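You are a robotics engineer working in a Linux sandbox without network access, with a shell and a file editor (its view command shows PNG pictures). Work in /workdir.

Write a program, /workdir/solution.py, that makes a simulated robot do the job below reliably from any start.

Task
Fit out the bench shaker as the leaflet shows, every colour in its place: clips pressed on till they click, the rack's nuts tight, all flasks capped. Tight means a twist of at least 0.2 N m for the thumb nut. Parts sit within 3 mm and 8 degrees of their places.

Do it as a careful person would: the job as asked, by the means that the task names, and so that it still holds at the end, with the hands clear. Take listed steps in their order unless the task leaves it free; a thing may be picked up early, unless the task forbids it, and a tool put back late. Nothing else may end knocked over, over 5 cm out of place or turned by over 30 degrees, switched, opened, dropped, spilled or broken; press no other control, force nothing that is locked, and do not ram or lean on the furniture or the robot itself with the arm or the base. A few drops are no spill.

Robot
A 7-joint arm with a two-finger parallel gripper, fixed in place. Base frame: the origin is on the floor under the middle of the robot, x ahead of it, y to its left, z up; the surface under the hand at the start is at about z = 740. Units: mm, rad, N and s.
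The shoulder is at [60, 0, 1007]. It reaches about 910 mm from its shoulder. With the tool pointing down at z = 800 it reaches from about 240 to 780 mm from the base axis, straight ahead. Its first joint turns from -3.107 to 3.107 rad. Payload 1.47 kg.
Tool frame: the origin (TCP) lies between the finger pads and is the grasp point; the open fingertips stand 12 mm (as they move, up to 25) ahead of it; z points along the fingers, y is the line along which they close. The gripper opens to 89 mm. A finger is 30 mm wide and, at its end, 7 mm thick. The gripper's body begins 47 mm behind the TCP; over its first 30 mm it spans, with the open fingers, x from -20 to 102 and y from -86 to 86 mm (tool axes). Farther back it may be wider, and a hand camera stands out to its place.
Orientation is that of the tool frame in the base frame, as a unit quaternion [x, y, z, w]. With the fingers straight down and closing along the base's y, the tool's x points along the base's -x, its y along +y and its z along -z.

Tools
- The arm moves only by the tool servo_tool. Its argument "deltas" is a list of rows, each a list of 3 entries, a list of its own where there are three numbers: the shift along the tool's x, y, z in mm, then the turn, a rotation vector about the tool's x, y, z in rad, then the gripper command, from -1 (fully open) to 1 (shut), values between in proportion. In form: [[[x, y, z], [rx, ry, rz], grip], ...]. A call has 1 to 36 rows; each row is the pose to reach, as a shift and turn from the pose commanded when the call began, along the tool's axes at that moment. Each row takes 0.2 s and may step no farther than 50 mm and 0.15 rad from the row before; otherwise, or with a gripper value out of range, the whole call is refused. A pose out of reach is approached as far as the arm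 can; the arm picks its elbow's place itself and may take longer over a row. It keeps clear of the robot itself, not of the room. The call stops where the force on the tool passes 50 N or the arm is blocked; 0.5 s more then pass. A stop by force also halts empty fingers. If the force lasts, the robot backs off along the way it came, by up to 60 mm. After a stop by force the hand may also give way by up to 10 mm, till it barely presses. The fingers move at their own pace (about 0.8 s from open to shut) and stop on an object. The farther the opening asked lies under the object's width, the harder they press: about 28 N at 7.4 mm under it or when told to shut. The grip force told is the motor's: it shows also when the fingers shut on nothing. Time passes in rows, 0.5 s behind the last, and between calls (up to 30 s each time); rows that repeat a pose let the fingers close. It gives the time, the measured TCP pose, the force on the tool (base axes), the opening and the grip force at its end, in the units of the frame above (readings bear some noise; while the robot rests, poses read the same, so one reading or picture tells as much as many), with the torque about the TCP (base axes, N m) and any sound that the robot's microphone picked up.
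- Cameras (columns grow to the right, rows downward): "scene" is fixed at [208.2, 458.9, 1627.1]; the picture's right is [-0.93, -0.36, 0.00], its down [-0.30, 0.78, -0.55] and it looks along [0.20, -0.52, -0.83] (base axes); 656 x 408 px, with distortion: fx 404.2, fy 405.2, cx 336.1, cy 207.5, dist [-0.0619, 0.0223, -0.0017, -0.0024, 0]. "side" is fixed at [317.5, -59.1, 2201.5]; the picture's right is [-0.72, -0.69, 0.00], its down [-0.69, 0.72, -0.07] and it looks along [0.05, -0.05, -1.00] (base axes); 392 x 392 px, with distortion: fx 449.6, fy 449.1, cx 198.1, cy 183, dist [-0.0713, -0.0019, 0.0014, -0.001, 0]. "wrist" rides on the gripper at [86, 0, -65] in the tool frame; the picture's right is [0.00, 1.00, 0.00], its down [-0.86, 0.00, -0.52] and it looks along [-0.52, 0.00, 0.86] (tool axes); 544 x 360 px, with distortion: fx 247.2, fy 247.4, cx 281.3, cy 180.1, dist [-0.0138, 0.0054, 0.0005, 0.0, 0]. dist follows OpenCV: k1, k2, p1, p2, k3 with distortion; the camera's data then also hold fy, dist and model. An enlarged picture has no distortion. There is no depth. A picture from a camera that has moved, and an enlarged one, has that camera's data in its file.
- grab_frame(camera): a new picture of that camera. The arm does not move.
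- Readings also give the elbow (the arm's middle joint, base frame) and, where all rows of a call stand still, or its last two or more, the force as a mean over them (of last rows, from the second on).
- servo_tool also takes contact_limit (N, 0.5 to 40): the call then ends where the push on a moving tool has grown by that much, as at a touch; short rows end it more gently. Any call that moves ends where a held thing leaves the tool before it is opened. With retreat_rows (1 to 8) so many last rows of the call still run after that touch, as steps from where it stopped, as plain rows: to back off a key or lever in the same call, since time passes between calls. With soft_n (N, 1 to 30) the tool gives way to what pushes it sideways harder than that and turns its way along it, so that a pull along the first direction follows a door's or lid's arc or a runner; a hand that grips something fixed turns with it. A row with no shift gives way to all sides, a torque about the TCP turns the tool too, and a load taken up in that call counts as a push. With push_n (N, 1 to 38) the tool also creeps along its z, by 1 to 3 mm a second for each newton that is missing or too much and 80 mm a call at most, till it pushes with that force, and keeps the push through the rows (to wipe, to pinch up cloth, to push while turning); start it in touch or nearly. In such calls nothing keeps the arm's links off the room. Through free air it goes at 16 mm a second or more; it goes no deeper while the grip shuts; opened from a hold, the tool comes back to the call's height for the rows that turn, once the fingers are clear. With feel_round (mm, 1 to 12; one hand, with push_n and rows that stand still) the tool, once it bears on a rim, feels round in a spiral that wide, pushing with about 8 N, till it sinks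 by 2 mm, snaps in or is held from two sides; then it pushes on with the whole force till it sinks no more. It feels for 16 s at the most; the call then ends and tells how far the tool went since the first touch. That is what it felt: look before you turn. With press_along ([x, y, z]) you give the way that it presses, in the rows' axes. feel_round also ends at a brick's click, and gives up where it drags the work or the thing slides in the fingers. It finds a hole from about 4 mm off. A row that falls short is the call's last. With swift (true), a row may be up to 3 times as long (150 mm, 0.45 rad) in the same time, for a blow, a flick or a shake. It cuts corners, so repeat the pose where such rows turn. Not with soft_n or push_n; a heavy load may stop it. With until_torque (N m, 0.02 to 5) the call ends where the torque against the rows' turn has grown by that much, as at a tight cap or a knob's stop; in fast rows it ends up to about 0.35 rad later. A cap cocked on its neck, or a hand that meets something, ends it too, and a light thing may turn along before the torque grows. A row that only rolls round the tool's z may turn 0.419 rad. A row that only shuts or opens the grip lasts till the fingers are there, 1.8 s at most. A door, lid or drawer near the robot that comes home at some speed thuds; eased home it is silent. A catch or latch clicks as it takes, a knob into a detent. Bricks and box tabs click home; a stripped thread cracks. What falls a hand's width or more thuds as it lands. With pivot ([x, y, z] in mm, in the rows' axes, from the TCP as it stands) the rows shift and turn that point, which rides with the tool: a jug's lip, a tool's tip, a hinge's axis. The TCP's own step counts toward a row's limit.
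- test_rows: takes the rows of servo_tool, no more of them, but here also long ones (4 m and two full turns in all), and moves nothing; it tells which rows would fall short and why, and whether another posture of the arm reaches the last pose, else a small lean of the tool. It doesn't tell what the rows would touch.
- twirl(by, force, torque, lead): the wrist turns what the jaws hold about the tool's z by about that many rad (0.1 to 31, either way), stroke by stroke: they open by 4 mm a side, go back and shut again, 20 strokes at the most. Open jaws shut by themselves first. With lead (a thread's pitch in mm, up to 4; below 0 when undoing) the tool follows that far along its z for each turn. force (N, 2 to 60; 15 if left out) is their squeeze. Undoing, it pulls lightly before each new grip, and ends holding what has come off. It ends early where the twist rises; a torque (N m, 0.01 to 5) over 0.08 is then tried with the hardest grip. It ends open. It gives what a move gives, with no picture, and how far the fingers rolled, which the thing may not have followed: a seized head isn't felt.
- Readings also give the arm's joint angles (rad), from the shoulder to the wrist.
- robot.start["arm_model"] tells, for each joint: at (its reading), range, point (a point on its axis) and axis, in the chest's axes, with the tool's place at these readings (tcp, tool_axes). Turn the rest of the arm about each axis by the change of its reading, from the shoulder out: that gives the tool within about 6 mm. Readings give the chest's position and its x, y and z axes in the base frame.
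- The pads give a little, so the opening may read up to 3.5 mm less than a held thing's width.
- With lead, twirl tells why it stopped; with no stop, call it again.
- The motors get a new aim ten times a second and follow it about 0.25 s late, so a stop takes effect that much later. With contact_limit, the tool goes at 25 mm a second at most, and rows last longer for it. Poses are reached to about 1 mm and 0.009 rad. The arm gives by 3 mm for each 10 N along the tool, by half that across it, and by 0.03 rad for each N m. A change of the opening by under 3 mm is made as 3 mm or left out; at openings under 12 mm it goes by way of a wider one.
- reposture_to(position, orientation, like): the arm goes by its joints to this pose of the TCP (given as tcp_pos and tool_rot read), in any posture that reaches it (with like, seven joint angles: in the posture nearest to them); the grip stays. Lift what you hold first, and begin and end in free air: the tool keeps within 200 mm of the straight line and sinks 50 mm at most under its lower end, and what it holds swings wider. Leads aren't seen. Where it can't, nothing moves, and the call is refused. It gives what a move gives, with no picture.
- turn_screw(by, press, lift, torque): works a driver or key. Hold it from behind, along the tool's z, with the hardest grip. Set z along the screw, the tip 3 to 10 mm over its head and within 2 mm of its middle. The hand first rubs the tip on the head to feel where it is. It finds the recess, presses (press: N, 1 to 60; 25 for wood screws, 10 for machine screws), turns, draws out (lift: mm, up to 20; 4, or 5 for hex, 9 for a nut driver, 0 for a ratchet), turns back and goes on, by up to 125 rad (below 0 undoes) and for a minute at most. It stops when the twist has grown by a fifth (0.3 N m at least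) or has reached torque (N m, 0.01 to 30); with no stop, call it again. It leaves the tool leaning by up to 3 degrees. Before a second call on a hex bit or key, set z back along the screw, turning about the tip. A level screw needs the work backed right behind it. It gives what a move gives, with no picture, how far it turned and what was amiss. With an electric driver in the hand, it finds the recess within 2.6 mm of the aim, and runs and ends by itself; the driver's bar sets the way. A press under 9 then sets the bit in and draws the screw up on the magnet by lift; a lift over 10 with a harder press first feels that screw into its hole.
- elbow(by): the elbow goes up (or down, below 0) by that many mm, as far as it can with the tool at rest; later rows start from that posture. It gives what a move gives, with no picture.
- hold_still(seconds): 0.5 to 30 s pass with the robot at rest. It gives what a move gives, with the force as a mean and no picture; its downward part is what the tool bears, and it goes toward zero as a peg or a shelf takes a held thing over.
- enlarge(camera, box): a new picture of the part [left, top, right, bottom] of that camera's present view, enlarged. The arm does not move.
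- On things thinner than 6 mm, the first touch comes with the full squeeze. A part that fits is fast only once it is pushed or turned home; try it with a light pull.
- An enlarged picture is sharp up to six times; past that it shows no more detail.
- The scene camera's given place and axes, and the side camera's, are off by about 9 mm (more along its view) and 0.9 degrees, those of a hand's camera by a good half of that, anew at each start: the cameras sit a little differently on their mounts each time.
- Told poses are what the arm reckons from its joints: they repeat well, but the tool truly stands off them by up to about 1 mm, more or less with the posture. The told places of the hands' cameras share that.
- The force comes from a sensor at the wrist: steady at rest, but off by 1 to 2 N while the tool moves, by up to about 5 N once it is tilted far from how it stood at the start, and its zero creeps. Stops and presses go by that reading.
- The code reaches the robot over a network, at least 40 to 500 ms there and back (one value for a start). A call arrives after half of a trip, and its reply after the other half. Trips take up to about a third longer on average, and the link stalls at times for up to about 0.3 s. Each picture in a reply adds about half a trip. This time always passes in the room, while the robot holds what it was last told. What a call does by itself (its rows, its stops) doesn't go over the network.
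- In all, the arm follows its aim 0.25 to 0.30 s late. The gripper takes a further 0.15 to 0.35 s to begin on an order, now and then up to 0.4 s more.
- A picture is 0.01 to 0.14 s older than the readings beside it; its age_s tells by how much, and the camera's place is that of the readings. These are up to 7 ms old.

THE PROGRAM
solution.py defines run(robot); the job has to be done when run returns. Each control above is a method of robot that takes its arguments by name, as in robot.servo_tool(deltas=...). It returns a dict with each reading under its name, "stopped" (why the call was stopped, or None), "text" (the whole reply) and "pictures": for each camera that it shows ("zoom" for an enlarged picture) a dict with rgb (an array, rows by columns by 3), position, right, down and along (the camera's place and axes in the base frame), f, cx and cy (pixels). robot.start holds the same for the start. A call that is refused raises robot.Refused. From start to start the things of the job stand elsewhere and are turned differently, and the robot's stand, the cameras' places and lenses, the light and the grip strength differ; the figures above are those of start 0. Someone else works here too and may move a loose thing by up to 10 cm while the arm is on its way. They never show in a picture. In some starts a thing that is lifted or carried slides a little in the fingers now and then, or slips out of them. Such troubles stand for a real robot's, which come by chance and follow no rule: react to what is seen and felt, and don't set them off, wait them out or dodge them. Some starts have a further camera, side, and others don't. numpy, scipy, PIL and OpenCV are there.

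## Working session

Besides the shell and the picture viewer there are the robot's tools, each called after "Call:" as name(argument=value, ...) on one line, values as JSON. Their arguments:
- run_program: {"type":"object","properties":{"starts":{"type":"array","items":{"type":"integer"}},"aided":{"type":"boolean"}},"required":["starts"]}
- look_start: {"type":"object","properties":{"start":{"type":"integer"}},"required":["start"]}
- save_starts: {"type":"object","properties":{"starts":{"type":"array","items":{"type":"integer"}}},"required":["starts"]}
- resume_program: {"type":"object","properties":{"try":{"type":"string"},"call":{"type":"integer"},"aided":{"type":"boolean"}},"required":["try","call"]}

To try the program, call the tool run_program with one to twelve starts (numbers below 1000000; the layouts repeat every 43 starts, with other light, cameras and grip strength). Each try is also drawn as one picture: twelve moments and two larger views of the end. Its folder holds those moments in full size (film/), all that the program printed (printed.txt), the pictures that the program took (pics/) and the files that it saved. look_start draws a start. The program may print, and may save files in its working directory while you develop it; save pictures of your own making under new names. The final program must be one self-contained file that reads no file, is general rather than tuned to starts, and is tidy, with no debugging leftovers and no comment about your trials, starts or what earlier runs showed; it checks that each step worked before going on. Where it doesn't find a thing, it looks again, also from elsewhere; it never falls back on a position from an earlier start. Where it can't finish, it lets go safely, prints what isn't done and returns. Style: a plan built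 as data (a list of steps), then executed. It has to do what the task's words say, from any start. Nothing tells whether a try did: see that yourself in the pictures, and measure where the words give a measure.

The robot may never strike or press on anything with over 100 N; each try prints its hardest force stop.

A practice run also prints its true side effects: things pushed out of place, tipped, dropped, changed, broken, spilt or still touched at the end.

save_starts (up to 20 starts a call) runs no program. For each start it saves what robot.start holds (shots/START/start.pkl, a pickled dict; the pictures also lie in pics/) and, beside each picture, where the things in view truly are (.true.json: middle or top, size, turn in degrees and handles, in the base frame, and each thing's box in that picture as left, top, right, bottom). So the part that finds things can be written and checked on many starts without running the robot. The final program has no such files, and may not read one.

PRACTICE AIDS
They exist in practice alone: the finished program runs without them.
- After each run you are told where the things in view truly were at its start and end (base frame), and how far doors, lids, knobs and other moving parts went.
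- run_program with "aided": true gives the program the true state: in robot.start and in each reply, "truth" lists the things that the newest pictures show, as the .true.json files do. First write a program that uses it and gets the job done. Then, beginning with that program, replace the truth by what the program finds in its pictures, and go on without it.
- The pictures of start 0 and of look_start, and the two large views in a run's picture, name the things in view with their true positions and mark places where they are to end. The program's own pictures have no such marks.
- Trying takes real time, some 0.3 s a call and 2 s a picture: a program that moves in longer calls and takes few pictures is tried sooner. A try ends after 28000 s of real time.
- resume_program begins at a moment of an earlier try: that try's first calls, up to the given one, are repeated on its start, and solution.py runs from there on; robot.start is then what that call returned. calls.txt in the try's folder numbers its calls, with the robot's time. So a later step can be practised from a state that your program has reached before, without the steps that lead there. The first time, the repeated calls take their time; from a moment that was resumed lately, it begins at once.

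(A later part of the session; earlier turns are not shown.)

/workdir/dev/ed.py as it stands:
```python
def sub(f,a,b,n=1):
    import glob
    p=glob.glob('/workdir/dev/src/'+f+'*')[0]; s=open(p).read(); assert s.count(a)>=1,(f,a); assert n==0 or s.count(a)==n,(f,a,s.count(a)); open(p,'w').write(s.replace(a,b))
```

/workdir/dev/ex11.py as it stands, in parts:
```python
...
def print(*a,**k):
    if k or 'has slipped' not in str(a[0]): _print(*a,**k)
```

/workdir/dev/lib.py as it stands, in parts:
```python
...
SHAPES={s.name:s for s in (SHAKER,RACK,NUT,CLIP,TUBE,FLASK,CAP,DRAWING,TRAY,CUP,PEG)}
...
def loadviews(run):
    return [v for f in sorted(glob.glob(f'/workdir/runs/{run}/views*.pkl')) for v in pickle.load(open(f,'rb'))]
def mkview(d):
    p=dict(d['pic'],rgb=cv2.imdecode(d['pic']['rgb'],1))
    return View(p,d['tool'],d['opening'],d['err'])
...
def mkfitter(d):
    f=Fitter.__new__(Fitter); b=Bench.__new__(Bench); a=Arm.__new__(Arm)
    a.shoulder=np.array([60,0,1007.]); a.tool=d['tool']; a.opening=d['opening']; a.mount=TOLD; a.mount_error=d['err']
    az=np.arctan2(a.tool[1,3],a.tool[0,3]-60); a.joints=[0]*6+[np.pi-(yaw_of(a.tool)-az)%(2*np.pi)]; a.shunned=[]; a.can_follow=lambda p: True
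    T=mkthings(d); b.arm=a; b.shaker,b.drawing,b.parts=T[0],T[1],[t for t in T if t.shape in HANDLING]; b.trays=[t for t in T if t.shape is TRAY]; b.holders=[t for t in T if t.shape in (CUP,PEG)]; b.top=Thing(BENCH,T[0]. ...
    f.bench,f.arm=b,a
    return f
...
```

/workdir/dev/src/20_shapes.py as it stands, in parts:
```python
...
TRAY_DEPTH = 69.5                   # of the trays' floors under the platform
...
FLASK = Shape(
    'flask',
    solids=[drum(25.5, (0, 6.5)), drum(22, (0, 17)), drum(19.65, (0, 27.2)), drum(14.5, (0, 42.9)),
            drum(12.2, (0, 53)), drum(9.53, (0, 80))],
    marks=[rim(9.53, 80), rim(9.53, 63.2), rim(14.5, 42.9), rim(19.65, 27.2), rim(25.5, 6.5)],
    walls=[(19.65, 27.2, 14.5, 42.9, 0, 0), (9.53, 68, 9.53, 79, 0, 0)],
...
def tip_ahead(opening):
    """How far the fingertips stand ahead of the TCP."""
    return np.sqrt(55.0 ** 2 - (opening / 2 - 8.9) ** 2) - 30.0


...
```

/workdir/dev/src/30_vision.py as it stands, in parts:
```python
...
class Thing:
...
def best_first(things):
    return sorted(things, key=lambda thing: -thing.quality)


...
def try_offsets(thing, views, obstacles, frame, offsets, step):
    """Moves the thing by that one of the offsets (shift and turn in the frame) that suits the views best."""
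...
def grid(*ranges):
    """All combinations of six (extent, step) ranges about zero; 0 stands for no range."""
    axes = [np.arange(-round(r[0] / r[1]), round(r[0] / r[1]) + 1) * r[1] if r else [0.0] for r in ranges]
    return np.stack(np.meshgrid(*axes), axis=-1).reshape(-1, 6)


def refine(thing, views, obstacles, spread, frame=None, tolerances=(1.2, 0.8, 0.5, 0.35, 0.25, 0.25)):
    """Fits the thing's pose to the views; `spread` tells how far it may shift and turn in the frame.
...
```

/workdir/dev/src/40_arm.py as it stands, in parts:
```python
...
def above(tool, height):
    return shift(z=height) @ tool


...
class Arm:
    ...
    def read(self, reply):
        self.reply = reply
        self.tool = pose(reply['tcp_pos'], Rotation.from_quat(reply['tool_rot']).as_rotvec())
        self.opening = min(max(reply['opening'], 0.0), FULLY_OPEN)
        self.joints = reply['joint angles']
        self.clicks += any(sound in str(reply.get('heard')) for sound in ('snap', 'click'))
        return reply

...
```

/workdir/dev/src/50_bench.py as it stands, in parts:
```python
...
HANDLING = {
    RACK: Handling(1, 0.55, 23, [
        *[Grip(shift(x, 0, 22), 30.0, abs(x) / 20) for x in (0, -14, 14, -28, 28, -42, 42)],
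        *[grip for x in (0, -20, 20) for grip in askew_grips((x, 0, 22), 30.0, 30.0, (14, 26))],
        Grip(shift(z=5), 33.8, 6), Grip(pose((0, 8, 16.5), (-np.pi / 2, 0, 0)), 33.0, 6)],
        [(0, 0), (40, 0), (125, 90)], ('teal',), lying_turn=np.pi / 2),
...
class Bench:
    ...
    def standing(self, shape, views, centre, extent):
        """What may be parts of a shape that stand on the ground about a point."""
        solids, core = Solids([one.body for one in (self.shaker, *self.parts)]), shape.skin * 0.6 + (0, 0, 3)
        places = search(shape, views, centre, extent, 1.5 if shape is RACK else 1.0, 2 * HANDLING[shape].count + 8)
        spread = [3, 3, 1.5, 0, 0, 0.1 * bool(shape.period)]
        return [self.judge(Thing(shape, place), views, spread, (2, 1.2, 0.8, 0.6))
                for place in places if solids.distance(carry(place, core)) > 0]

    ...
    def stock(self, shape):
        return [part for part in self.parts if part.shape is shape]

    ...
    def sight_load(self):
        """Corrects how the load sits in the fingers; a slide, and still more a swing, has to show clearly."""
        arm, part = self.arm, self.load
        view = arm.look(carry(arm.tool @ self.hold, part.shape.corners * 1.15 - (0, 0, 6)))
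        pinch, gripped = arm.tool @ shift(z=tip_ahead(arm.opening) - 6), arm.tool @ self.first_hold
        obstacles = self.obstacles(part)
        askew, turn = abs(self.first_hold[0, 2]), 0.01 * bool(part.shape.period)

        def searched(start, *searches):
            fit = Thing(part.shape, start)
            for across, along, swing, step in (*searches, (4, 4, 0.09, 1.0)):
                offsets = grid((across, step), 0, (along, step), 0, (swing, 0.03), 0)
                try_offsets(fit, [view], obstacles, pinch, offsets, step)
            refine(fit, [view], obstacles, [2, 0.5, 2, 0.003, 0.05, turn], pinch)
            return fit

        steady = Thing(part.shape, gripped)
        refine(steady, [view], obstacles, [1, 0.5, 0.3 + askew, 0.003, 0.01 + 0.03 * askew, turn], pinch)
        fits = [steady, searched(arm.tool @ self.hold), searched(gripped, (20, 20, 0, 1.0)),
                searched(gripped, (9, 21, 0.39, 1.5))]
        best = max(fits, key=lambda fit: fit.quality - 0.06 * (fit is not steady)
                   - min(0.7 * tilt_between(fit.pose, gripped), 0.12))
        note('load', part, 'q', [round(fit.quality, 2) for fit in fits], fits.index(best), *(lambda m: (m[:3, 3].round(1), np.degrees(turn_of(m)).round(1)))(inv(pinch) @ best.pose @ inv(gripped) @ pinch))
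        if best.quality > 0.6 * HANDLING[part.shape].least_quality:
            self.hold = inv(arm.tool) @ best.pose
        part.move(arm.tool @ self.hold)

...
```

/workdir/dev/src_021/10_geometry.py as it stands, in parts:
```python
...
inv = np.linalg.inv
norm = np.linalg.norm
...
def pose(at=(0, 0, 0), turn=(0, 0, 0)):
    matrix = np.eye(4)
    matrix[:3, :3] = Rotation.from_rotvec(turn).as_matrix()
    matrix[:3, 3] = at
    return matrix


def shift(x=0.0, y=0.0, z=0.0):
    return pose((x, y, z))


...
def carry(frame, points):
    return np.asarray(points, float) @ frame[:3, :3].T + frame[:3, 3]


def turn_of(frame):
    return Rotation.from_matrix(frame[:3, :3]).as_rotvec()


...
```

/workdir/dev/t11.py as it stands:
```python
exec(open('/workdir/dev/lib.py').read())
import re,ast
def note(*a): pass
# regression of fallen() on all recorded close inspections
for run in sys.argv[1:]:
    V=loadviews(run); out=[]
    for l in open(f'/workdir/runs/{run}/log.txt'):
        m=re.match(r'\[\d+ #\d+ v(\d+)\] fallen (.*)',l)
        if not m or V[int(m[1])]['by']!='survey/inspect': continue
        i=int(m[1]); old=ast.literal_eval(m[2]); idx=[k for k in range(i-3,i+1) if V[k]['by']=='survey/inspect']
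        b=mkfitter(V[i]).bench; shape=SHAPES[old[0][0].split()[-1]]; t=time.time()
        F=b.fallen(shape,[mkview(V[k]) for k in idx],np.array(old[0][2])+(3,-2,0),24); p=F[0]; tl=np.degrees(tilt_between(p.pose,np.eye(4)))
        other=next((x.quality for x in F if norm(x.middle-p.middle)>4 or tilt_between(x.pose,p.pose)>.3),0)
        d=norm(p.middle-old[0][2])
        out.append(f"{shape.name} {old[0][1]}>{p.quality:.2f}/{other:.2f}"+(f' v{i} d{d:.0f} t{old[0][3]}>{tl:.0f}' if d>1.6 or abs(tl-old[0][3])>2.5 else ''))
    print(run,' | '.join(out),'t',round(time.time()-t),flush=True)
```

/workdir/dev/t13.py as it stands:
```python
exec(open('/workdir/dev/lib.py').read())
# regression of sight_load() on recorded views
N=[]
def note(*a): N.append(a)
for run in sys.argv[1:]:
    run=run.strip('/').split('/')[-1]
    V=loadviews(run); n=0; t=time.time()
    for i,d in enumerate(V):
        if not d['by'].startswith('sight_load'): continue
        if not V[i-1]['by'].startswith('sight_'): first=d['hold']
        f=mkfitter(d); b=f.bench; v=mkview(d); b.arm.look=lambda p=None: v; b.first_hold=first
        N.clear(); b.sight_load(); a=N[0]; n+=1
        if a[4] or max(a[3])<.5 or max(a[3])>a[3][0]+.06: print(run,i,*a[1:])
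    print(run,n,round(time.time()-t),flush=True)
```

View /tmp/a.png

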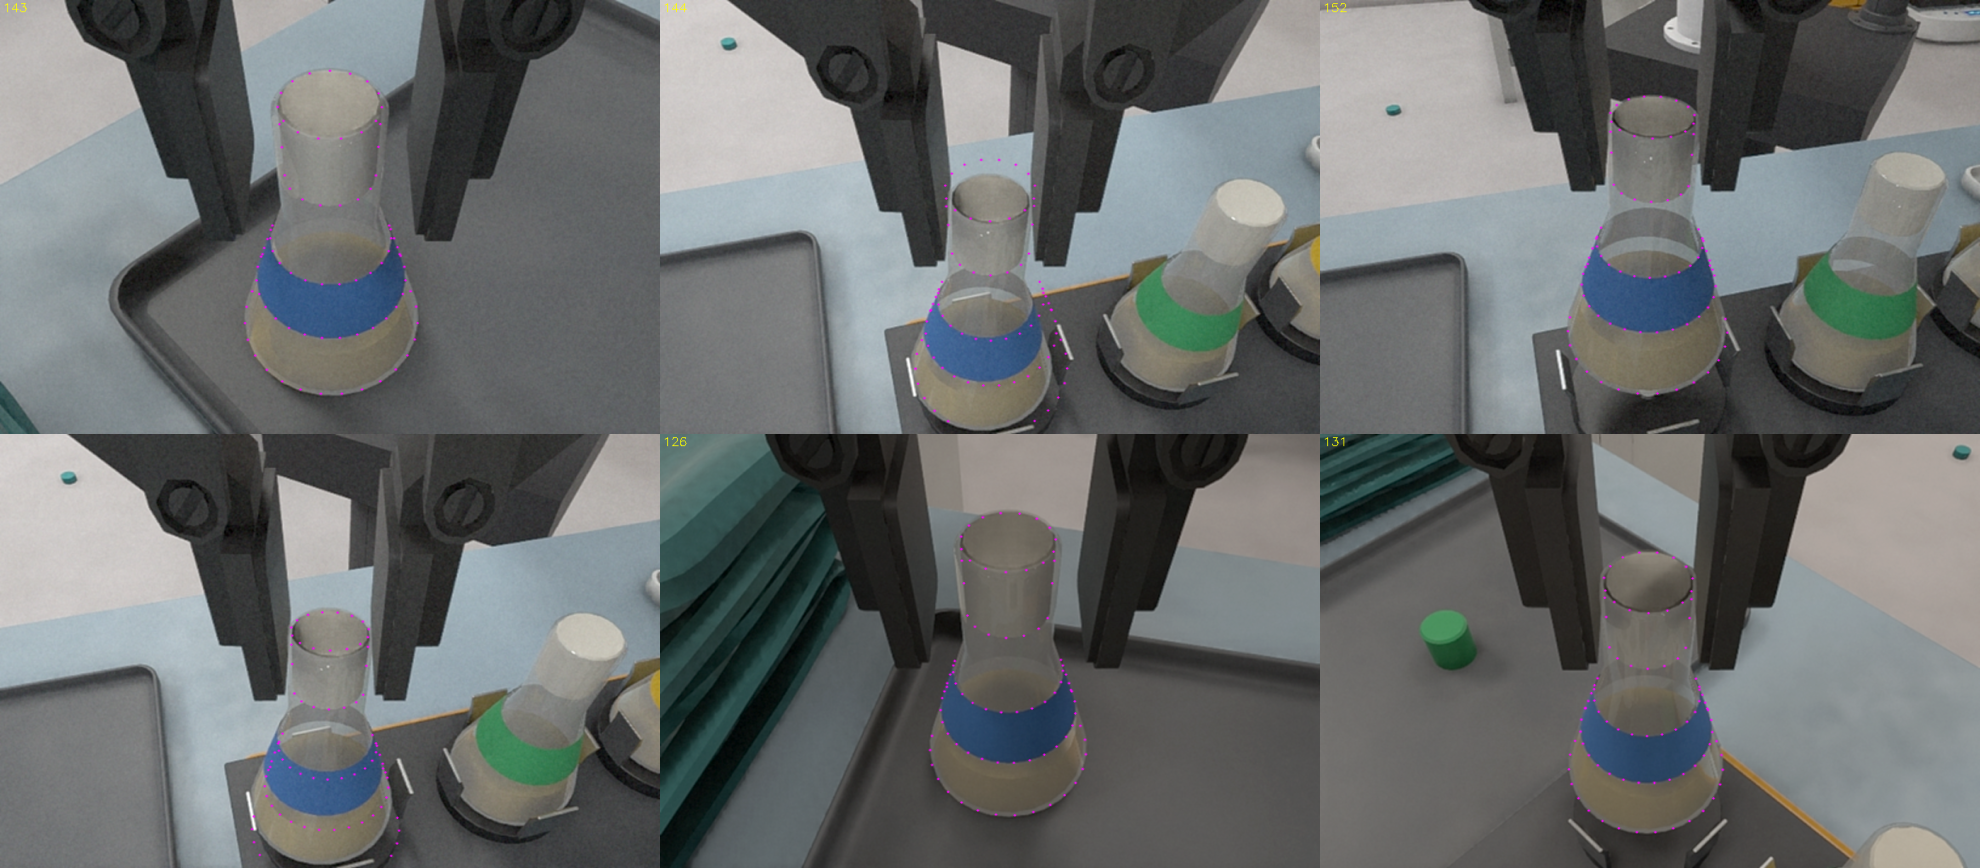

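```bash
cd /workdir && cat > /tmp/v1.py <<'E'
exec(open('/workdir/dev/lib.py').read())
V=loadviews('022_start121'); d=V[144]; v=mkview(d); R=[]
pinch=d['tool']@shift(z=tip_ahead(d['opening'])-6); g=d['tool']@d['hold']
for x in (-6,-3,0,3):
  for z in (14,17,20,23):
    t=Thing(FLASK,pinch@shift(x,0,z)@inv(pinch)@g); refine(t,[v],[],[3,1,3,.03,.05,0],pinch,(3,2,1.2,.8,.5,.3)); m=inv(pinch)@t.pose@inv(g)@pinch
    R.append((round(t.quality,2),m[:3,3].round(1).tolist(),np.degrees(turn_of(m)).round(1).tolist()))
print(sorted(R)[-4:])
E
python3 /tmp/v1.py
```

```text
[(0.58, [-1.6, 1.1, 19.5], [-2.8, 3.4, 0.0]), (0.62, [0.8, 1.1, 15.0], [-1.9, 2.9, 0.0]), (0.69, [-0.1, 1.3, 15.4], [-1.9, 4.5, 0.0]), (0.7, [-0.6, 1.4, 16.4], [-2.3, 4.3, 0.0])]
```

```bash
cd /workdir && cat > /tmp/e7.py <<'E'
s=open('/workdir/dev/src/50_bench.py').read()
a=s.index("        def searched(start"); b=s.index("        best = max(fits")
s=s[:a]+'''        def searched(start, swing):
            fit = Thing(part.shape, start)
            try_offsets(fit, [view], obstacles, pinch, grid((7, 1.2), 0, (5, 1.2), 0, (swing, 0.03), 0), 1.5)
            refine(fit, [view], obstacles, [2, 1, 2, 0.015, 0.05, turn], pinch, (2, 1.2, 0.8, 0.5, 0.35, 0.25))
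            return fit

        steady = Thing(part.shape, gripped)
        refine(steady, [view], obstacles, [1, 0.5, 0.3 + askew, 0.003, 0.01 + 0.03 * askew, turn], pinch)
        starts = [arm.tool @ self.hold, *[above(gripped, -slide) for slide in (-8, 8, 16)]]
        fits = [steady, *itertools.starmap(searched, itertools.product(starts, (0.06, 0.3)))]
'''+s[b:]
open('/workdir/dev/src/50_bench.py','w').write(s)
E
python3 /tmp/e7.py; (timeout 570 python3 dev/t13.py runs/022* runs/020_start59 > /tmp/o1.txt 2>&1 &  timeout 570 python3 dev/t13.py runs/016* runs/017* runs/021_start6[3-7] > /tmp/o2.txt 2>&1; wait); cat /tmp/o1.txt /tmp/o2.txt | sed 's/0\././g; s/_start/_/; s/, / /g' | grep ' q '
```

```text
022_111 45 clip q [.67 .69 .69 .74 .74 .69 .69 .42 .44] 3 [ .1  .4 -.4] [.5 .2 .1]
022_115 62 clip q [.26 .58 .58 .65 .65 .39 .39 .26 .28] 3 [ .6  .2 -6.7] [.4 .4 .3]
022_115 64 clip q [.19 .71 .71 .69 .69 .39 .38 .33 .33] 1 [ .7 -.3 -6.7] [-.5  .4  .3]
022_119 89 purple tube q [.53 .6 .59 .46 .52 .6 .6 .38 .39] 0 [-.1  .3  .2] [ .4 -.5  . ]
022_119 127 blue flask q [.18 .41 .51 .27 .29 .77 .77 .77 .77] 5 [-5.1  .4 15.8] [-.7 -.9  . ]
022_119 129 blue flask q [.18 .81 .81 .22 .42 .81 .81 .81 .81] 7 [-5.1  .4 15.8] [-.7 -.8  . ]
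022_119 131 blue flask q [.17 .79 .79 .21 .31 .79 .79 .79 .79] 5 [-5.   .4 15.8] [-.7 -.8  . ]
022_121 43 clip q [.45 .71 .71 .78 .78 .65 .53 .33 .34] 3 [ .4  .4 -2.9] [.2 .3 .3]
022_121 45 clip q [.41 .7 .7 .75 .75 .42 .53 .34 .34] 3 [ .4  .5 -2.9] [.1 .3 .2]
022_121 73 black tube q [.45 .49 .47 .45 .47 .45 .46 .32 .35] 0 [-.2  .1  . ] [-.   .1 -. ]
022_121 75 black tube q [.44 .47 .47 .45 .36 .47 .45 .32 .35] 0 [-.3  .1 -. ] [.1 .2 . ]
022_121 76 black tube q [.44 .48 .46 .44 .36 .47 .44 .32 .37] 0 [-.2  .1 -.1] [.1 .2 . ]
022_121 139 green flask q [.49 .71 .71 .61 .61 .72 .72 .7 .7] 5 [-1.2  .2  5.1] [.  .3 . ]
022_121 144 blue flask q [.1 .43 .43 .24 .22 .44 .44 .42 .42] 5 [7.3 .2 5.4] [-.6  1.4 -. ]
022_121 146 blue flask q [.04 .48 .48 .22 .18 .47 .47 .42 .49] 8 [4.7 .6 9.7] [-.9  6.1 -.1]
022_121 148 blue flask q [.16 .55 .55 .25 .12 .45 .5 .45 .56] 8 [ 3.6  .9 12.2] [-1.  1.5 -.1]
022_121 150 blue flask q [.19 .81 .81 .21 .22 .4 .6 .49 .81] 8 [ .8  .8 16.9] [-2.4 14.7 -.4]
022_121 152 blue flask q [.12 .8 .8 .19 .19 .5 .49 .59 .8] 8 [ .9  .8 16.7] [-2.4 14.6 -.3]
020_59 112 pink tube q [.11 .61 .61 .35 .38 .65 .65 .64 .64] 5 [16.   .2 -4.9] [-. -1.  .]
020_59 114 pink tube q [.08 .5 .42 .26 .33 .52 .46 .42 .42] 5 [17.2  .1 -5.6] [ .1  1.9 -. ]
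020_59 116 pink tube q [.25 .49 .49 .35 .35 .51 .51 .52 .53] 7 [14.2 -.3 -.1] [ .2  .9 -. ]
020_59 118 pink tube q [.27 .42 .45 .36 .36 .41 .44 .43 .44] 2 [15.5  1.3 -5.6] [ .1 -8.3 -. ]
020_59 120 pink tube q [.23 .45 .47 .29 .29 .44 .45 .45 .45] 2 [18.7  .9 -7.9] [ .5 -3.  -. ]
020_59 122 pink tube q [.15 .19 .19 .2 .17 .24 .19 .18 .14] 0 [-.4  .7  .4] [-.  -1.9  . ]
016_18 75 pink tube q [.43 .6 .6 .55 .54 .59 .59 .34 .39] 1 [-.5 -.2  1.9] [ .1 -.3  . ]
016_18 77 pink tube q [.37 .6 .6 .54 .54 .58 .58 .31 .4] 1 [-.4 -.1  1.8] [ .1 -.2  . ]
016_18 94 white tube q [.45 .46 .46 .39 .44 .46 .44 .22 .29] 0 [-1.5 -.2  .1] [ .1  .  -. ]
016_18 114 blue flask q [.55 .79 .79 .77 .77 .79 .79 .79 .79] 1 [-1.1 -.2  4.9] [.2 1.1 . ]
016_18 116 blue flask q [.54 .78 .78 .77 .77 .78 .78 .77 .77] 5 [-1.  -.2  4.9] [.2 1.  . ]
016_26 30 nut q [.3 .58 .58 .27 .27 .58 .58 .53 .53] 5 [-.3  .5  2.3] [ .2 -.2  . ]
017_30 51 clip q [.28 .62 .62 .77 .77 .48 .48 .27 .36] 3 [ .4  .5 -7.1] [ .4 -.   .1]
017_34 66 clip q [.47 .76 .76 .78 .78 .52 .52 .38 .37] 3 [ .   .1 -2.7] [-.1  .3 -.1]
017_34 78 clip q [.68 .78 .78 .77 .77 .79 .79 .35 .52] 5 [.1 .1 1.2] [ .  -.3 -. ]
017_6 97 white tube q [.48 .48 .48 .47 .43 .49 .43 .3 .32] 0 [-.1  .1  . ] [-.2 -.1 -. ]
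017_6 99 white tube q [.48 .48 .48 .48 .48 .48 .48 .33 .28] 0 [ .1  .1 -.2] [-.1 -.1 -. ]
021_63 67 clip q [.11 .3 .32 .28 .26 .29 .37 .21 .39] 2 [-8.7 -.2  1.8] [ .4 -3.7 -. ]
021_63 124 black tube q [.35 .41 .46 .68 .43 .3 .26 .31 .38] 3 [-.1  .2 -.1] [ .3 -3.  -. ]
021_64 200 green cap q [.11 .14 .2 .14 .22 .17 .17 .15 .11] 0 [ 2.2  .2 -.5] [ .   2.5 -. ]
021_64 222 yellow cap q [.62 .74 .74 .64 .64 .73 .73 .47 .55] 1 [-1.8  .8  1.7] [-.3 -.7  . ]
021_66 61 clip q [.62 .71 .71 .73 .73 .48 .48 .26 .3] 3 [-.5 -.3 -2. ] [ .2  .2 -.1]
021_66 137 yellow flask q [.22 .71 .71 .62 .69 .71 .71 .72 .72] 7 [-.2 -.3  6. ] [.2 .1 . ]
021_66 139 yellow flask q [.22 .71 .71 .69 .69 .71 .71 .72 .72] 7 [-.2 -.3  6. ] [.2 .2 . ]
021_67 151 white tube q [.59 .62 .66 .63 .63 .62 .62 .56 .57] 0 [ .5 -.1 -. ] [-.1 -.3  . ]
```

```bash
cd /workdir && python3 - <<'E'
exec(open('/workdir/dev/ed.py').read())
sub('50',"""        def searched(start, swing):
            fit = Thing(part.shape, start)
            try_offsets(fit, [view], obstacles, pinch, grid((7, 1.2), 0, (5, 1.2), 0, (swing, 0.03), 0), 1.5)
""","""        def searched(start, roll, swing):
            fit, offsets = Thing(part.shape, start), grid((7, 1.2), 0, (5, 1.2), (roll, 0.025), (swing, 0.03), 0)
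            try_offsets(fit, [view], obstacles, pinch, offsets, 1.2)
""")
sub('50',"*itertools.starmap(searched, itertools.product(starts, (0.06, 0.3)))]","*[searched(start, *turns) for start in starts for turns in ((0.05, 0.09), (0, 0.3))]]")
E
(timeout 570 python3 dev/t13.py runs/022* > /tmp/o1.txt 2>&1 &  timeout 570 python3 dev/t13.py runs/016* runs/017* runs/021_start6[3-7] > /tmp/o2.txt 2>&1; wait); cat /tmp/o1.txt /tmp/o2.txt | sed 's/ 0\./ ./g; s/_start/_/; s/, / /g' | grep ' q \|121'
```

```text
022_111 45 clip q [0.67 .69 .69 .69 .74 .7 .69 .43 .43] 4 [ .1  .4 -0.4] [0.5 .2 .1]
022_115 62 clip q [0.26 .58 .58 .65 .65 .4 .39 .26 .28] 3 [ .6  .2 -6.7] [0.4 .4 .3]
022_115 64 clip q [0.19 .71 .71 .69 .69 .39 .38 .33 .33] 1 [ .7 -0.3 -6.7] [-0.5  .4  .3]
022_119 89 purple tube q [0.53 .6 .59 .57 .52 .6 .57 .37 .39] 0 [-0.1  .3  .2] [ .4 -0.5  . ]
022_119 127 blue flask q [0.18 .49 .51 .29 .29 .77 .77 .77 .77] 7 [-5.1  .4 15.9] [-0.7 -0.9  . ]
022_119 129 blue flask q [0.18 .82 .81 .37 .42 .81 .82 .81 .81] 1 [-5.1  .4 15.9] [-0.7 -0.8  .1]
022_119 131 blue flask q [0.17 .79 .79 .28 .31 .79 .79 .79 .79] 5 [-5.   .4 15.8] [-0.7 -0.8 -0. ]
022_121 43 clip q [0.45 .76 .76 .76 .78 .62 .53 .33 .34] 4 [ .4  .4 -2.9] [0.2 .3 .3]
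022_121 45 clip q [0.41 .69 .7 .73 .75 .43 .53 .32 .34] 4 [ .4  .5 -2.9] [0.1 .3 .2]
022_121 73 black tube q [0.45 .48 .47 .45 .42 .45 .46 .34 .35] 0 [-0.2  .1  . ] [-0.   .1 -0. ]
022_121 75 black tube q [0.44 .47 .47 .45 .36 .47 .45 .32 .35] 0 [-0.3  .1 -0. ] [0.1 .2 . ]
022_121 76 black tube q [0.44 .48 .46 .44 .36 .47 .44 .35 .35] 0 [-0.2  .1 -0.1] [0.1 .2 . ]
022_121 139 green flask q [0.49 .71 .71 .62 .62 .72 .72 .7 .7] 5 [-1.2  .2  5.1] [0.  .3 . ]
022_121 144 blue flask q [0.1 .47 .43 .21 .22 .76 .44 .77 .42] 7 [-1.5  1.  17.4] [-3.2  5.9  . ]
022_121 146 blue flask q [0.04 .48 .48 .21 .18 .77 .47 .77 .77] 5 [-0.4  .9 17. ] [-2.8  9.9  .1]
022_121 148 blue flask q [0.16 .78 .52 .22 .25 .73 .5 .75 .56] 1 [ .4  .9 16.9] [-2.6 13.2  . ]
022_121 150 blue flask q [0.19 .81 .81 .27 .23 .68 .6 .66 .81] 8 [ .8  .8 16.8] [-2.4 14.7 -0.3]
022_121 152 blue flask q [0.12 .8 .8 .28 .19 .68 .54 .72 .8] 1 [ .9  .8 16.7] [-2.4 14.6 -0.2]
022_121 40 20
016_10 102 yellow flask q [0.68 .74 .7 .75 .71 .72 .7 .48 .48] 0 [ .1 -0.3  .1] [ .2  .4 -0. ]
016_18 75 pink tube q [0.43 .6 .6 .54 .54 .59 .59 .35 .39] 1 [-0.5 -0.2  1.9] [ .1 -0.3  . ]
016_18 77 pink tube q [0.37 .6 .6 .54 .54 .58 .58 .31 .4] 1 [-0.4 -0.1  1.8] [ .1 -0.2  . ]
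016_18 94 white tube q [0.45 .46 .46 .44 .43 .46 .44 .18 .29] 0 [-1.5 -0.2  .1] [ .1  .  -0. ]
016_18 114 blue flask q [0.55 .79 .79 .77 .77 .79 .79 .79 .79] 1 [-1.1 -0.2  4.9] [0.2 1.1 . ]
016_18 116 blue flask q [0.54 .78 .78 .77 .77 .78 .78 .77 .77] 5 [-1.  -0.2  4.9] [0.2 1.  . ]
016_26 30 nut q [0.3 .58 .58 .28 .25 .58 .58 .53 .53] 5 [-0.3  .5  2.3] [ .2 -0.2 -0. ]
017_30 51 clip q [0.28 .64 .62 .77 .77 .49 .48 .25 .36] 3 [ .4  .5 -7.1] [ .4 -0.   .1]
017_34 66 clip q [0.47 .76 .76 .78 .78 .49 .47 .38 .37] 3 [ .   .1 -2.7] [-0.1  .3 -0.1]
017_34 78 clip q [0.68 .78 .78 .77 .77 .79 .79 .38 .52] 5 [0.1 .1 1.2] [ .  -0.3 -0. ]
017_6 97 white tube q [0.48 .49 .49 .47 .43 .49 .49 .28 .32] 0 [-0.1  .1  . ] [-0.2 -0.1 -0. ]
017_6 99 white tube q [0.48 .48 .48 .48 .48 .44 .47 .32 .28] 0 [ .1  .1 -0.2] [-0.1 -0.1 -0. ]
021_63 67 clip q [0.11 .3 .3 .23 .26 .31 .37 .2 .39] 2 [-8.4 -0.2  2.1] [ .  -1.8 -0.3]
021_63 124 black tube q [0.35 .7 .46 .67 .43 .69 .69 .39 .31] 6 [0.  .2 .9] [0.1 .  . ]
021_64 55 clip q [0.69 .73 .73 .69 .71 .76 .74 .44 .45] 5 [0.5 .4 .7] [0.5 .8 .3]
021_64 200 green cap q [0.11 .14 .2 .18 .18 .17 .17 .1 .11] 0 [ 2.2  .2 -0.5] [ .   2.5 -0. ]
021_64 222 yellow cap q [0.62 .66 .74 .62 .65 .74 .73 .44 .55] 5 [-2.1  .7  1.8] [-2.4 -0.1  .1]
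021_66 61 clip q [0.62 .71 .71 .7 .7 .48 .48 .28 .29] 1 [-0.   .  -2.5] [0.5 .3 .1]
021_66 107 purple tube q [0.47 .54 .5 .47 .4 .49 .5 .26 .27] 0 [ .6 -0.8 -0.1] [ .2 -0.5 -0. ]
021_66 137 yellow flask q [0.22 .71 .71 .63 .69 .71 .71 .72 .72] 7 [-0.2 -0.3  6. ] [0.2 .1 . ]
021_66 139 yellow flask q [0.22 .71 .71 .64 .69 .71 .71 .72 .72] 7 [-0.2 -0.3  6. ] [0.2 .2 . ]
021_67 151 white tube q [0.59 .63 .66 .63 .63 .62 .66 .56 .56] 0 [ .5 -0.1 -0. ] [-0.1 -0.3  . ]
```

```bash
cd /workdir && cat > dev/t14.py <<'E'
exec(open('/workdir/dev/lib.py').read())
# regression of standing() on the recorded stock views
def note(*a): pass
shape=SHAPES[sys.argv[1]]
for run in sys.argv[2:]:
    try: V=pickle.load(open(f'{run}/views00.pkl','rb'))
    except Exception: continue
    idx=[i for i,d in enumerate(V) if d['by']=='survey/take_stock' or d['by'].startswith('survey/<list')][:6]
    b=mkfitter(V[idx[-1]+1]).bench; old=b.stock(shape); b.parts=[p for p in b.parts if list(HANDLING).index(p.shape)<list(HANDLING).index(shape)]; b.holders=[]
    c=carry(b.shaker.pose,(-60,315,-TRAY_DEPTH)); F=best_first(b.standing(shape,[mkview(V[i]) for i in idx[3:]],c,210))
    print(run[5:],[f"{p.colour[:2]} {p.quality:.2f} {min(norm(p.at-o.at) for o in old):.1f}" for p in F[:HANDLING[shape].count+1]],flush=True)
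E
(timeout 570 python3 dev/t14.py tube runs/022* runs/021* runs/016* > /tmp/o1.txt 2>&1 &  timeout 570 python3 dev/t12.py 021_start65 021_start64 022_start121 022_start119 021_start67 022_start113 > /tmp/o2.txt 2>&1; wait); cat /tmp/o1.txt /tmp/o2.txt
```

```text
022_start111 ['bl 0.70 0.0', 'pi 0.68 0.0', 'or 0.66 0.0', 'pu 0.64 0.0', 'wh 0.59 0.0', 'wh 0.32 40.2']
022_start113 ['bl 0.65 0.0', 'pi 0.63 0.0', 'or 0.61 0.0', 'pu 0.59 0.0', 'wh 0.56 0.0', 'wh 0.30 45.0']
022_start114 ['bl 0.69 0.0', 'pi 0.66 0.0', 'or 0.65 0.0', 'pu 0.63 0.0', 'wh 0.62 0.0', 'wh 0.28 45.6']
022_start115 ['pi 0.66 0.0', 'bl 0.65 0.0', 'or 0.65 0.0', 'wh 0.64 0.0', 'pu 0.60 0.0', 'wh 0.25 54.4']
022_start117 ['bl 0.66 0.0', 'pi 0.66 0.0', 'or 0.65 0.0', 'pu 0.63 0.0', 'wh 0.62 0.0', 'or 0.31 45.6']
022_start118 ['bl 0.68 0.0', 'pi 0.68 0.0', 'or 0.68 0.0', 'wh 0.65 0.0', 'pu 0.64 0.0', 'wh 0.24 25.6']
022_start119 ['pi 0.67 0.0', 'bl 0.66 0.0', 'pu 0.64 0.0', 'or 0.63 0.0', 'wh 0.61 0.0', 'wh 0.23 46.6']
022_start121 ['bl 0.67 0.0', 'pi 0.64 0.0', 'or 0.61 0.0', 'pu 0.60 0.0', 'wh 0.58 0.0', 'wh 0.28 47.2']
021_start62 ['bl 0.66 0.0', 'pi 0.65 0.0', 'wh 0.65 0.0', 'or 0.65 0.0', 'pu 0.62 0.0', 'wh 0.20 32.8']
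021_start63 ['pi 0.71 0.0', 'wh 0.67 0.0', 'bl 0.66 0.0', 'or 0.65 0.0', 'pu 0.60 0.0', 'wh 0.26 52.8']
021_start64 ['bl 0.64 0.0', 'or 0.62 0.0', 'pi 0.62 0.0', 'wh 0.61 0.0', 'pu 0.58 0.0', 'or 0.32 44.8']
021_start65 ['pi 0.69 0.0', 'bl 0.68 0.0', 'or 0.65 0.0', 'wh 0.65 0.0', 'pu 0.64 0.0', 'wh 0.18 52.9']
021_start66 ['pi 0.68 0.0', 'bl 0.67 0.0', 'pu 0.63 0.0', 'or 0.63 0.0', 'wh 0.59 0.0', 'wh 0.24 51.0']
021_start67 ['pi 0.66 0.0', 'bl 0.64 0.0', 'or 0.64 0.0', 'wh 0.58 0.0', 'pu 0.57 0.0', 'wh 0.28 48.6']
Traceback (most recent call last):
  File "/workdir/dev/t12.py", line 12, in <module>
    part=min((t for t in b.parts if t.shape.name==nm and t.colour==c),key=lambda t:norm(t.at-p[:3,3])); prior=part.pose
ValueError: min() iterable argument is empty
```

```bash
cd /workdir && sed -i "s/if t.shape.name==nm and t.colour==c)/if t.shape.name==nm and (t.colour==c or nm=='rack'))/" dev/t12.py; (timeout 570 python3 dev/t11.py 021_start64 021_start67 022_start121 > /tmp/o1.txt 2>&1 &  timeout 570 python3 dev/t12.py 021_start65 021_start64 022_start121 022_start119 021_start67 022_start113 > /tmp/o2.txt 2>&1; wait); cat /tmp/o1.txt /tmp/o2.txt
```

```text
021_start64 nut 0.71>0.72/0.22 | clip 0.8>0.80/0.00 | tube 0.62>0.59/0.00 | tube 0.61>0.59/0.00 | tube 0.61>0.60/0.26 | tube 0.7>0.66/0.38 | cap 0.74>0.74/0.63 | cap 0.81>0.81/0.81 | cap 0.81>0.81/0.81 v197 d2 t1>179 | cap 0.84>0.84/0.74 | cap 0.79>0.81/0.73 | cap 0.88>0.88/0.79 | cap 0.87>0.87/0.71 t 10
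021_start67 rack 0.84>0.84/0.61 | nut 0.7>0.70/0.38 | nut 0.67>0.67/0.21 | clip 0.76>0.77/0.32 | clip 0.76>0.76/0.38 | tube 0.74>0.77/0.47 | tube 0.61>0.61/0.43 | flask 0.81>0.81/0.27 | flask 0.84>0.84/0.15 | cap 0.68>0.68/0.59 | cap 0.8>0.80/0.67 | cap 0.77>0.77/0.66 | cap 0.78>0.78/0.65 t 10
022_start121 tube 0.18>0.24/0.23 v80 d33 t117>68 | tube 0.59>0.61/0.41 t 15
021_start65 16 sight/approach teal rack tilt 0 seen False old q 0.05 (-0.08, 0.05) err prior/old/new 48.4 55.0 48.4
021_start65 68 sight/approach nut tilt 80 seen True old q 0.66 (0.67, 0.66) err prior/old/new 1.0 1.1 1.4
021_start65 123 sight/approach pink tube tilt 89 seen True old q 0.56 (0.63, 0.63) err prior/old/new 1.0 1.0 1.2
021_start65 148 sight/approach purple tube tilt 89 seen True old q 0.76 (0.76, 0.76) err prior/old/new 1.3 1.9 1.2
021_start65 162 sight/approach orange tube tilt 81 seen True old q 0.5 (0.59, 0.68) err prior/old/new 0.8 2.2 1.0
021_start65 163 sight/approach orange tube tilt 81 seen None old q 0.0 () err prior/old/new 2.2 2.2 2.2
021_start65 168 sight/approach orange tube tilt 81 seen True old q 0.5 (0.57, 0.65) err prior/old/new 0.9 2.4 2.0
021_start65 169 sight/approach orange tube tilt 81 seen None old q 0.0 () err prior/old/new 2.4 2.4 2.4
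021_start65 174 sight/approach orange tube tilt 81 seen True old q 0.47 (0.53, 0.68) err prior/old/new 0.7 10.2 1.4
021_start65 176 sight/approach orange tube tilt 81 seen True old q 0.64 (0.67, 0.67) err prior/old/new 1.0 4.8 0.9
021_start65 189 sight/approach white tube tilt 73 seen True old q 0.75 (0.56, 0.62) err prior/old/new 2.8 6.6 2.8
021_start65 195 sight/approach white tube tilt 81 seen True old q 0.74 (0.67, 0.67) err prior/old/new 1.3 3.5 1.1
021_start65 208 sight/approach white tube tilt 76 seen True old q 0.63 (0.58, 0.61) err prior/old/new 1.3 1.6 1.2
021_start65 97
021_start64 109 sight/approach purple tube tilt 88 seen True old q 0.72 (0.7, 0.67) err prior/old/new 1.2 1.3 0.6
021_start64 110 sight/approach purple tube tilt 88 seen True old q 0.78 (0.82, 0.82) err prior/old/new 1.3 3.8 0.2
021_start64 115 sight/approach purple tube tilt 88 seen True old q 0.72 (0.7, 0.64) err prior/old/new 0.9 1.6 0.8
021_start64 116 sight/approach purple tube tilt 88 seen True old q 0.8 (0.81, 0.81) err prior/old/new 1.6 1.5 0.3
021_start64 234 sight/approach red cap tilt 0 seen False old q 0.1 (0.02, 0.1) err prior/old/new 83.1 88.1 83.1
021_start64 251 sight/approach white tube tilt 88 seen True old q 0.67 (0.65, 0.65) err prior/old/new 1.7 2.0 1.4
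021_start64 94
Traceback (most recent call last):
  File "/workdir/dev/t12.py", line 12, in <module>
    part=min((t for t in b.parts if t.shape.name==nm and (t.colour==c or nm=='rack')),key=lambda t:norm(t.at-p[:3,3])); prior=part.pose
ValueError: min() iterable argument is empty
```

```bash
cd /workdir && ls dev dev/src && cat dev/build.sh && wc -l dev/src/* && cat dev/debug.py && cat dev/ex11.py
```

```text
dev:
base0.py
build.sh
debug.py
dims.py
drops.py
ed.py
ex1.py
ex10.py
ex11.py
ex2.py
ex3.py
ex4.py
ex5.py
ex6.py
ex7.py
ex8.py
ex9.py
fit0.py
g2.py
geo.py
lib.py
old_shapes.py
part.sh
showshots.py
src
src_020
src_021
src_v1
t11.py
t12.py
t13.py
t14.py
t7.py
t8.py
t9.py

dev/src:
10_geometry.py
20_shapes.py
30_vision.py
40_arm.py
50_bench.py
55_moves.py
60_job.py
90_run.py
#!/bin/bash
cd /workdir; cat dev/src/*.py > solution.py
[ "$1" = final ] || cat dev/debug.py $1 >> solution.py
python3 -m py_compile solution.py && wc -l solution.py
   186 dev/src/10_geometry.py
   178 dev/src/20_shapes.py
   408 dev/src/30_vision.py
   177 dev/src/40_arm.py
   494 dev/src/50_bench.py
   231 dev/src/55_moves.py
   335 dev/src/60_job.py
    13 dev/src/90_run.py
  2022 total

# ---- development only
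import pickle, time, traceback, os, sys
np.set_printoptions(suppress=True, linewidth=200, precision=2)
LOG=open('log.txt','w'); VIEWS=[]; STATE={}
def note(*a):
    print(f"[{STATE.get('t',0):.0f} #{STATE.get('calls',0)} v{len(VIEWS)-1}]",*a,file=LOG); LOG.flush()
def truth_of(part):
    return [t for t in (VIEWS[-1]['truth'] or []) if part.shape.name in t['name'] and part.colour in t['name']]
def truth_off(part):
    T=truth_of(part)
    if not T: return ''
    t=min(T,key=lambda t:norm(np.array(t['centre'])-part.middle))
    return f"true-est {(t['centre']-part.middle).round(1).tolist()} tilt {t['tilt']}"
_bi=Bench.__init__
def _init(self,robot): _bi(self,robot); STATE['bench']=self
Bench.__init__=_init
_look=Arm.look
def _l(self,points=None):
    v=_look(self,points); b=STATE['bench']; v.index=len(VIEWS); r=STATE['last']
    VIEWS.append(dict(pic=r['pictures']['zoom'],tool=self.tool,opening=self.opening,err=self.mount_error,by=sys._getframe(1).f_code.co_name+'/'+sys._getframe(2).f_code.co_name,truth=r.get('truth'),call=STATE.get('calls'),fits=[],
        things=[(t.shape.name,t.colour,t.pose.copy(),t is b.load,b.shaker is not None and t in b.shaker.riders) for t in [b.shaker,b.drawing,*b.parts,*b.trays,*b.holders] if t is not None],hold=b.hold,grey=b.dark_grey,joints=self.joints))
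    return v
Arm.look=_l
_refine=refine
def refine(thing,views,*a,**k):
    r=_refine(thing,views,*a,**k)
    if len(views)==1: VIEWS[views[0].index]['fits'].append((thing.shape.name,thing.colour,thing.pose.copy(),thing.quality,[(o.shape.name,o.pose.copy()) for o in thing.riders]))
    return r
class Counter:
    def __init__(s,r): s.r=r; s.start=r.start; s.Refused=r.Refused
    def __getattr__(s,n):
        f=getattr(s.r,n)
        def g(**k):
            STATE['calls']=STATE.get('calls',0)+1; r=f(**k); STATE['last']=r; STATE['t']=r.get('time_s',STATE.get('t',0))
            if r.get('stopped') or r.get('heard') or n not in('servo_tool','enlarge','test_rows') or any(('reach' in x and 'every' not in x) or 'short' in x for x in r) or 'push_n' in k:
                note('   ',n,{a:b for a,b in k.items() if a!='deltas'},(r.get('stopped') or '')[:60],r.get('heard',''),r.get('tcp_pos'),'F',r.get('contact_force'),'op',r.get('opening'),[l for l in r['text'].split('\n') if l.startswith(('stopped:','fingers','out of','felt','the ','would')) and 'changed by as much' not in l])
            return r
        return g
_run=run
def run(robot):
    t=time.process_time()
    try: _run(Counter(robot))
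    except Exception: traceback.print_exc(file=LOG); print('CRASH',traceback.format_exc()[-300:])
    note('end; cpu',round(time.process_time()-t),'views',len(VIEWS)); LOG.close()
    for v in VIEWS: v['pic']=dict(v['pic'],rgb=cv2.imencode('.png',v['pic']['rgb'])[1])
    for k in range(0,len(VIEWS),80): pickle.dump(VIEWS[k:k+80],open(f'views{k//80:02d}.pkl','wb'))

# lets go of parts at random moments of the carry, to exercise the recovery
DROPS={RACK:.3,NUT:.4,CLIP:.25,TUBE:.4,FLASK:.3,CAP:.65}
_bring=Bench.bring
def bring(self,goal):
    rng=STATE.setdefault('rng',np.random.default_rng(int(abs(self.shaker.at.sum())*1e4)))
    a=self.arm; key=str(self.load); n=STATE.setdefault('drops',{})
    if n.get(key,0)<(1 if self.load.colour or self.load.shape is RACK else 2) and rng.random()<DROPS[self.load.shape]:
        poses=self.low_way(goal,12); k=int(rng.uniform(.25,1)*len(poses))
        if a.follow(poses[:k+1],contact_limit=5):
            n[key]=n.get(key,0)+1; note('DROP',key,k,len(poses),(inv(self.shaker.pose)@a.tool@self.hold)[:3,3])
            if self.load.shape in (TUBE,CAP,CLIP) and k>.25*len(poses):
                up=above(a.tool,14 if self.load.shape is not TUBE else 4); a.go(up,contact_limit=5); a.go(up@shift(z=12)@tip(deg({TUBE:15,CAP:48,CLIP:50}[self.load.shape]))@shift(z=-12),contact_limit=5)
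            a.grip(self.held_width+8); a.follow([above(a.tool,15),above(a.tool,30)]); a.grip(0); self.hold=inv(a.tool)@above(a.tool,-30)@self.hold
        self.check_load()
    _bring(self,goal)
Bench.bring=bring
_hunt=Bench.hunt
def hunt(self,shape,colour,near):
    r=_hunt(self,shape,colour,near)
    if r is None: raise RuntimeError(f'NOT FOUND {colour} {shape.name}')
    return r
Bench.hunt=hunt
_print=print
def print(*a,**k):
    if k or 'has slipped' not in str(a[0]): _print(*a,**k)
```

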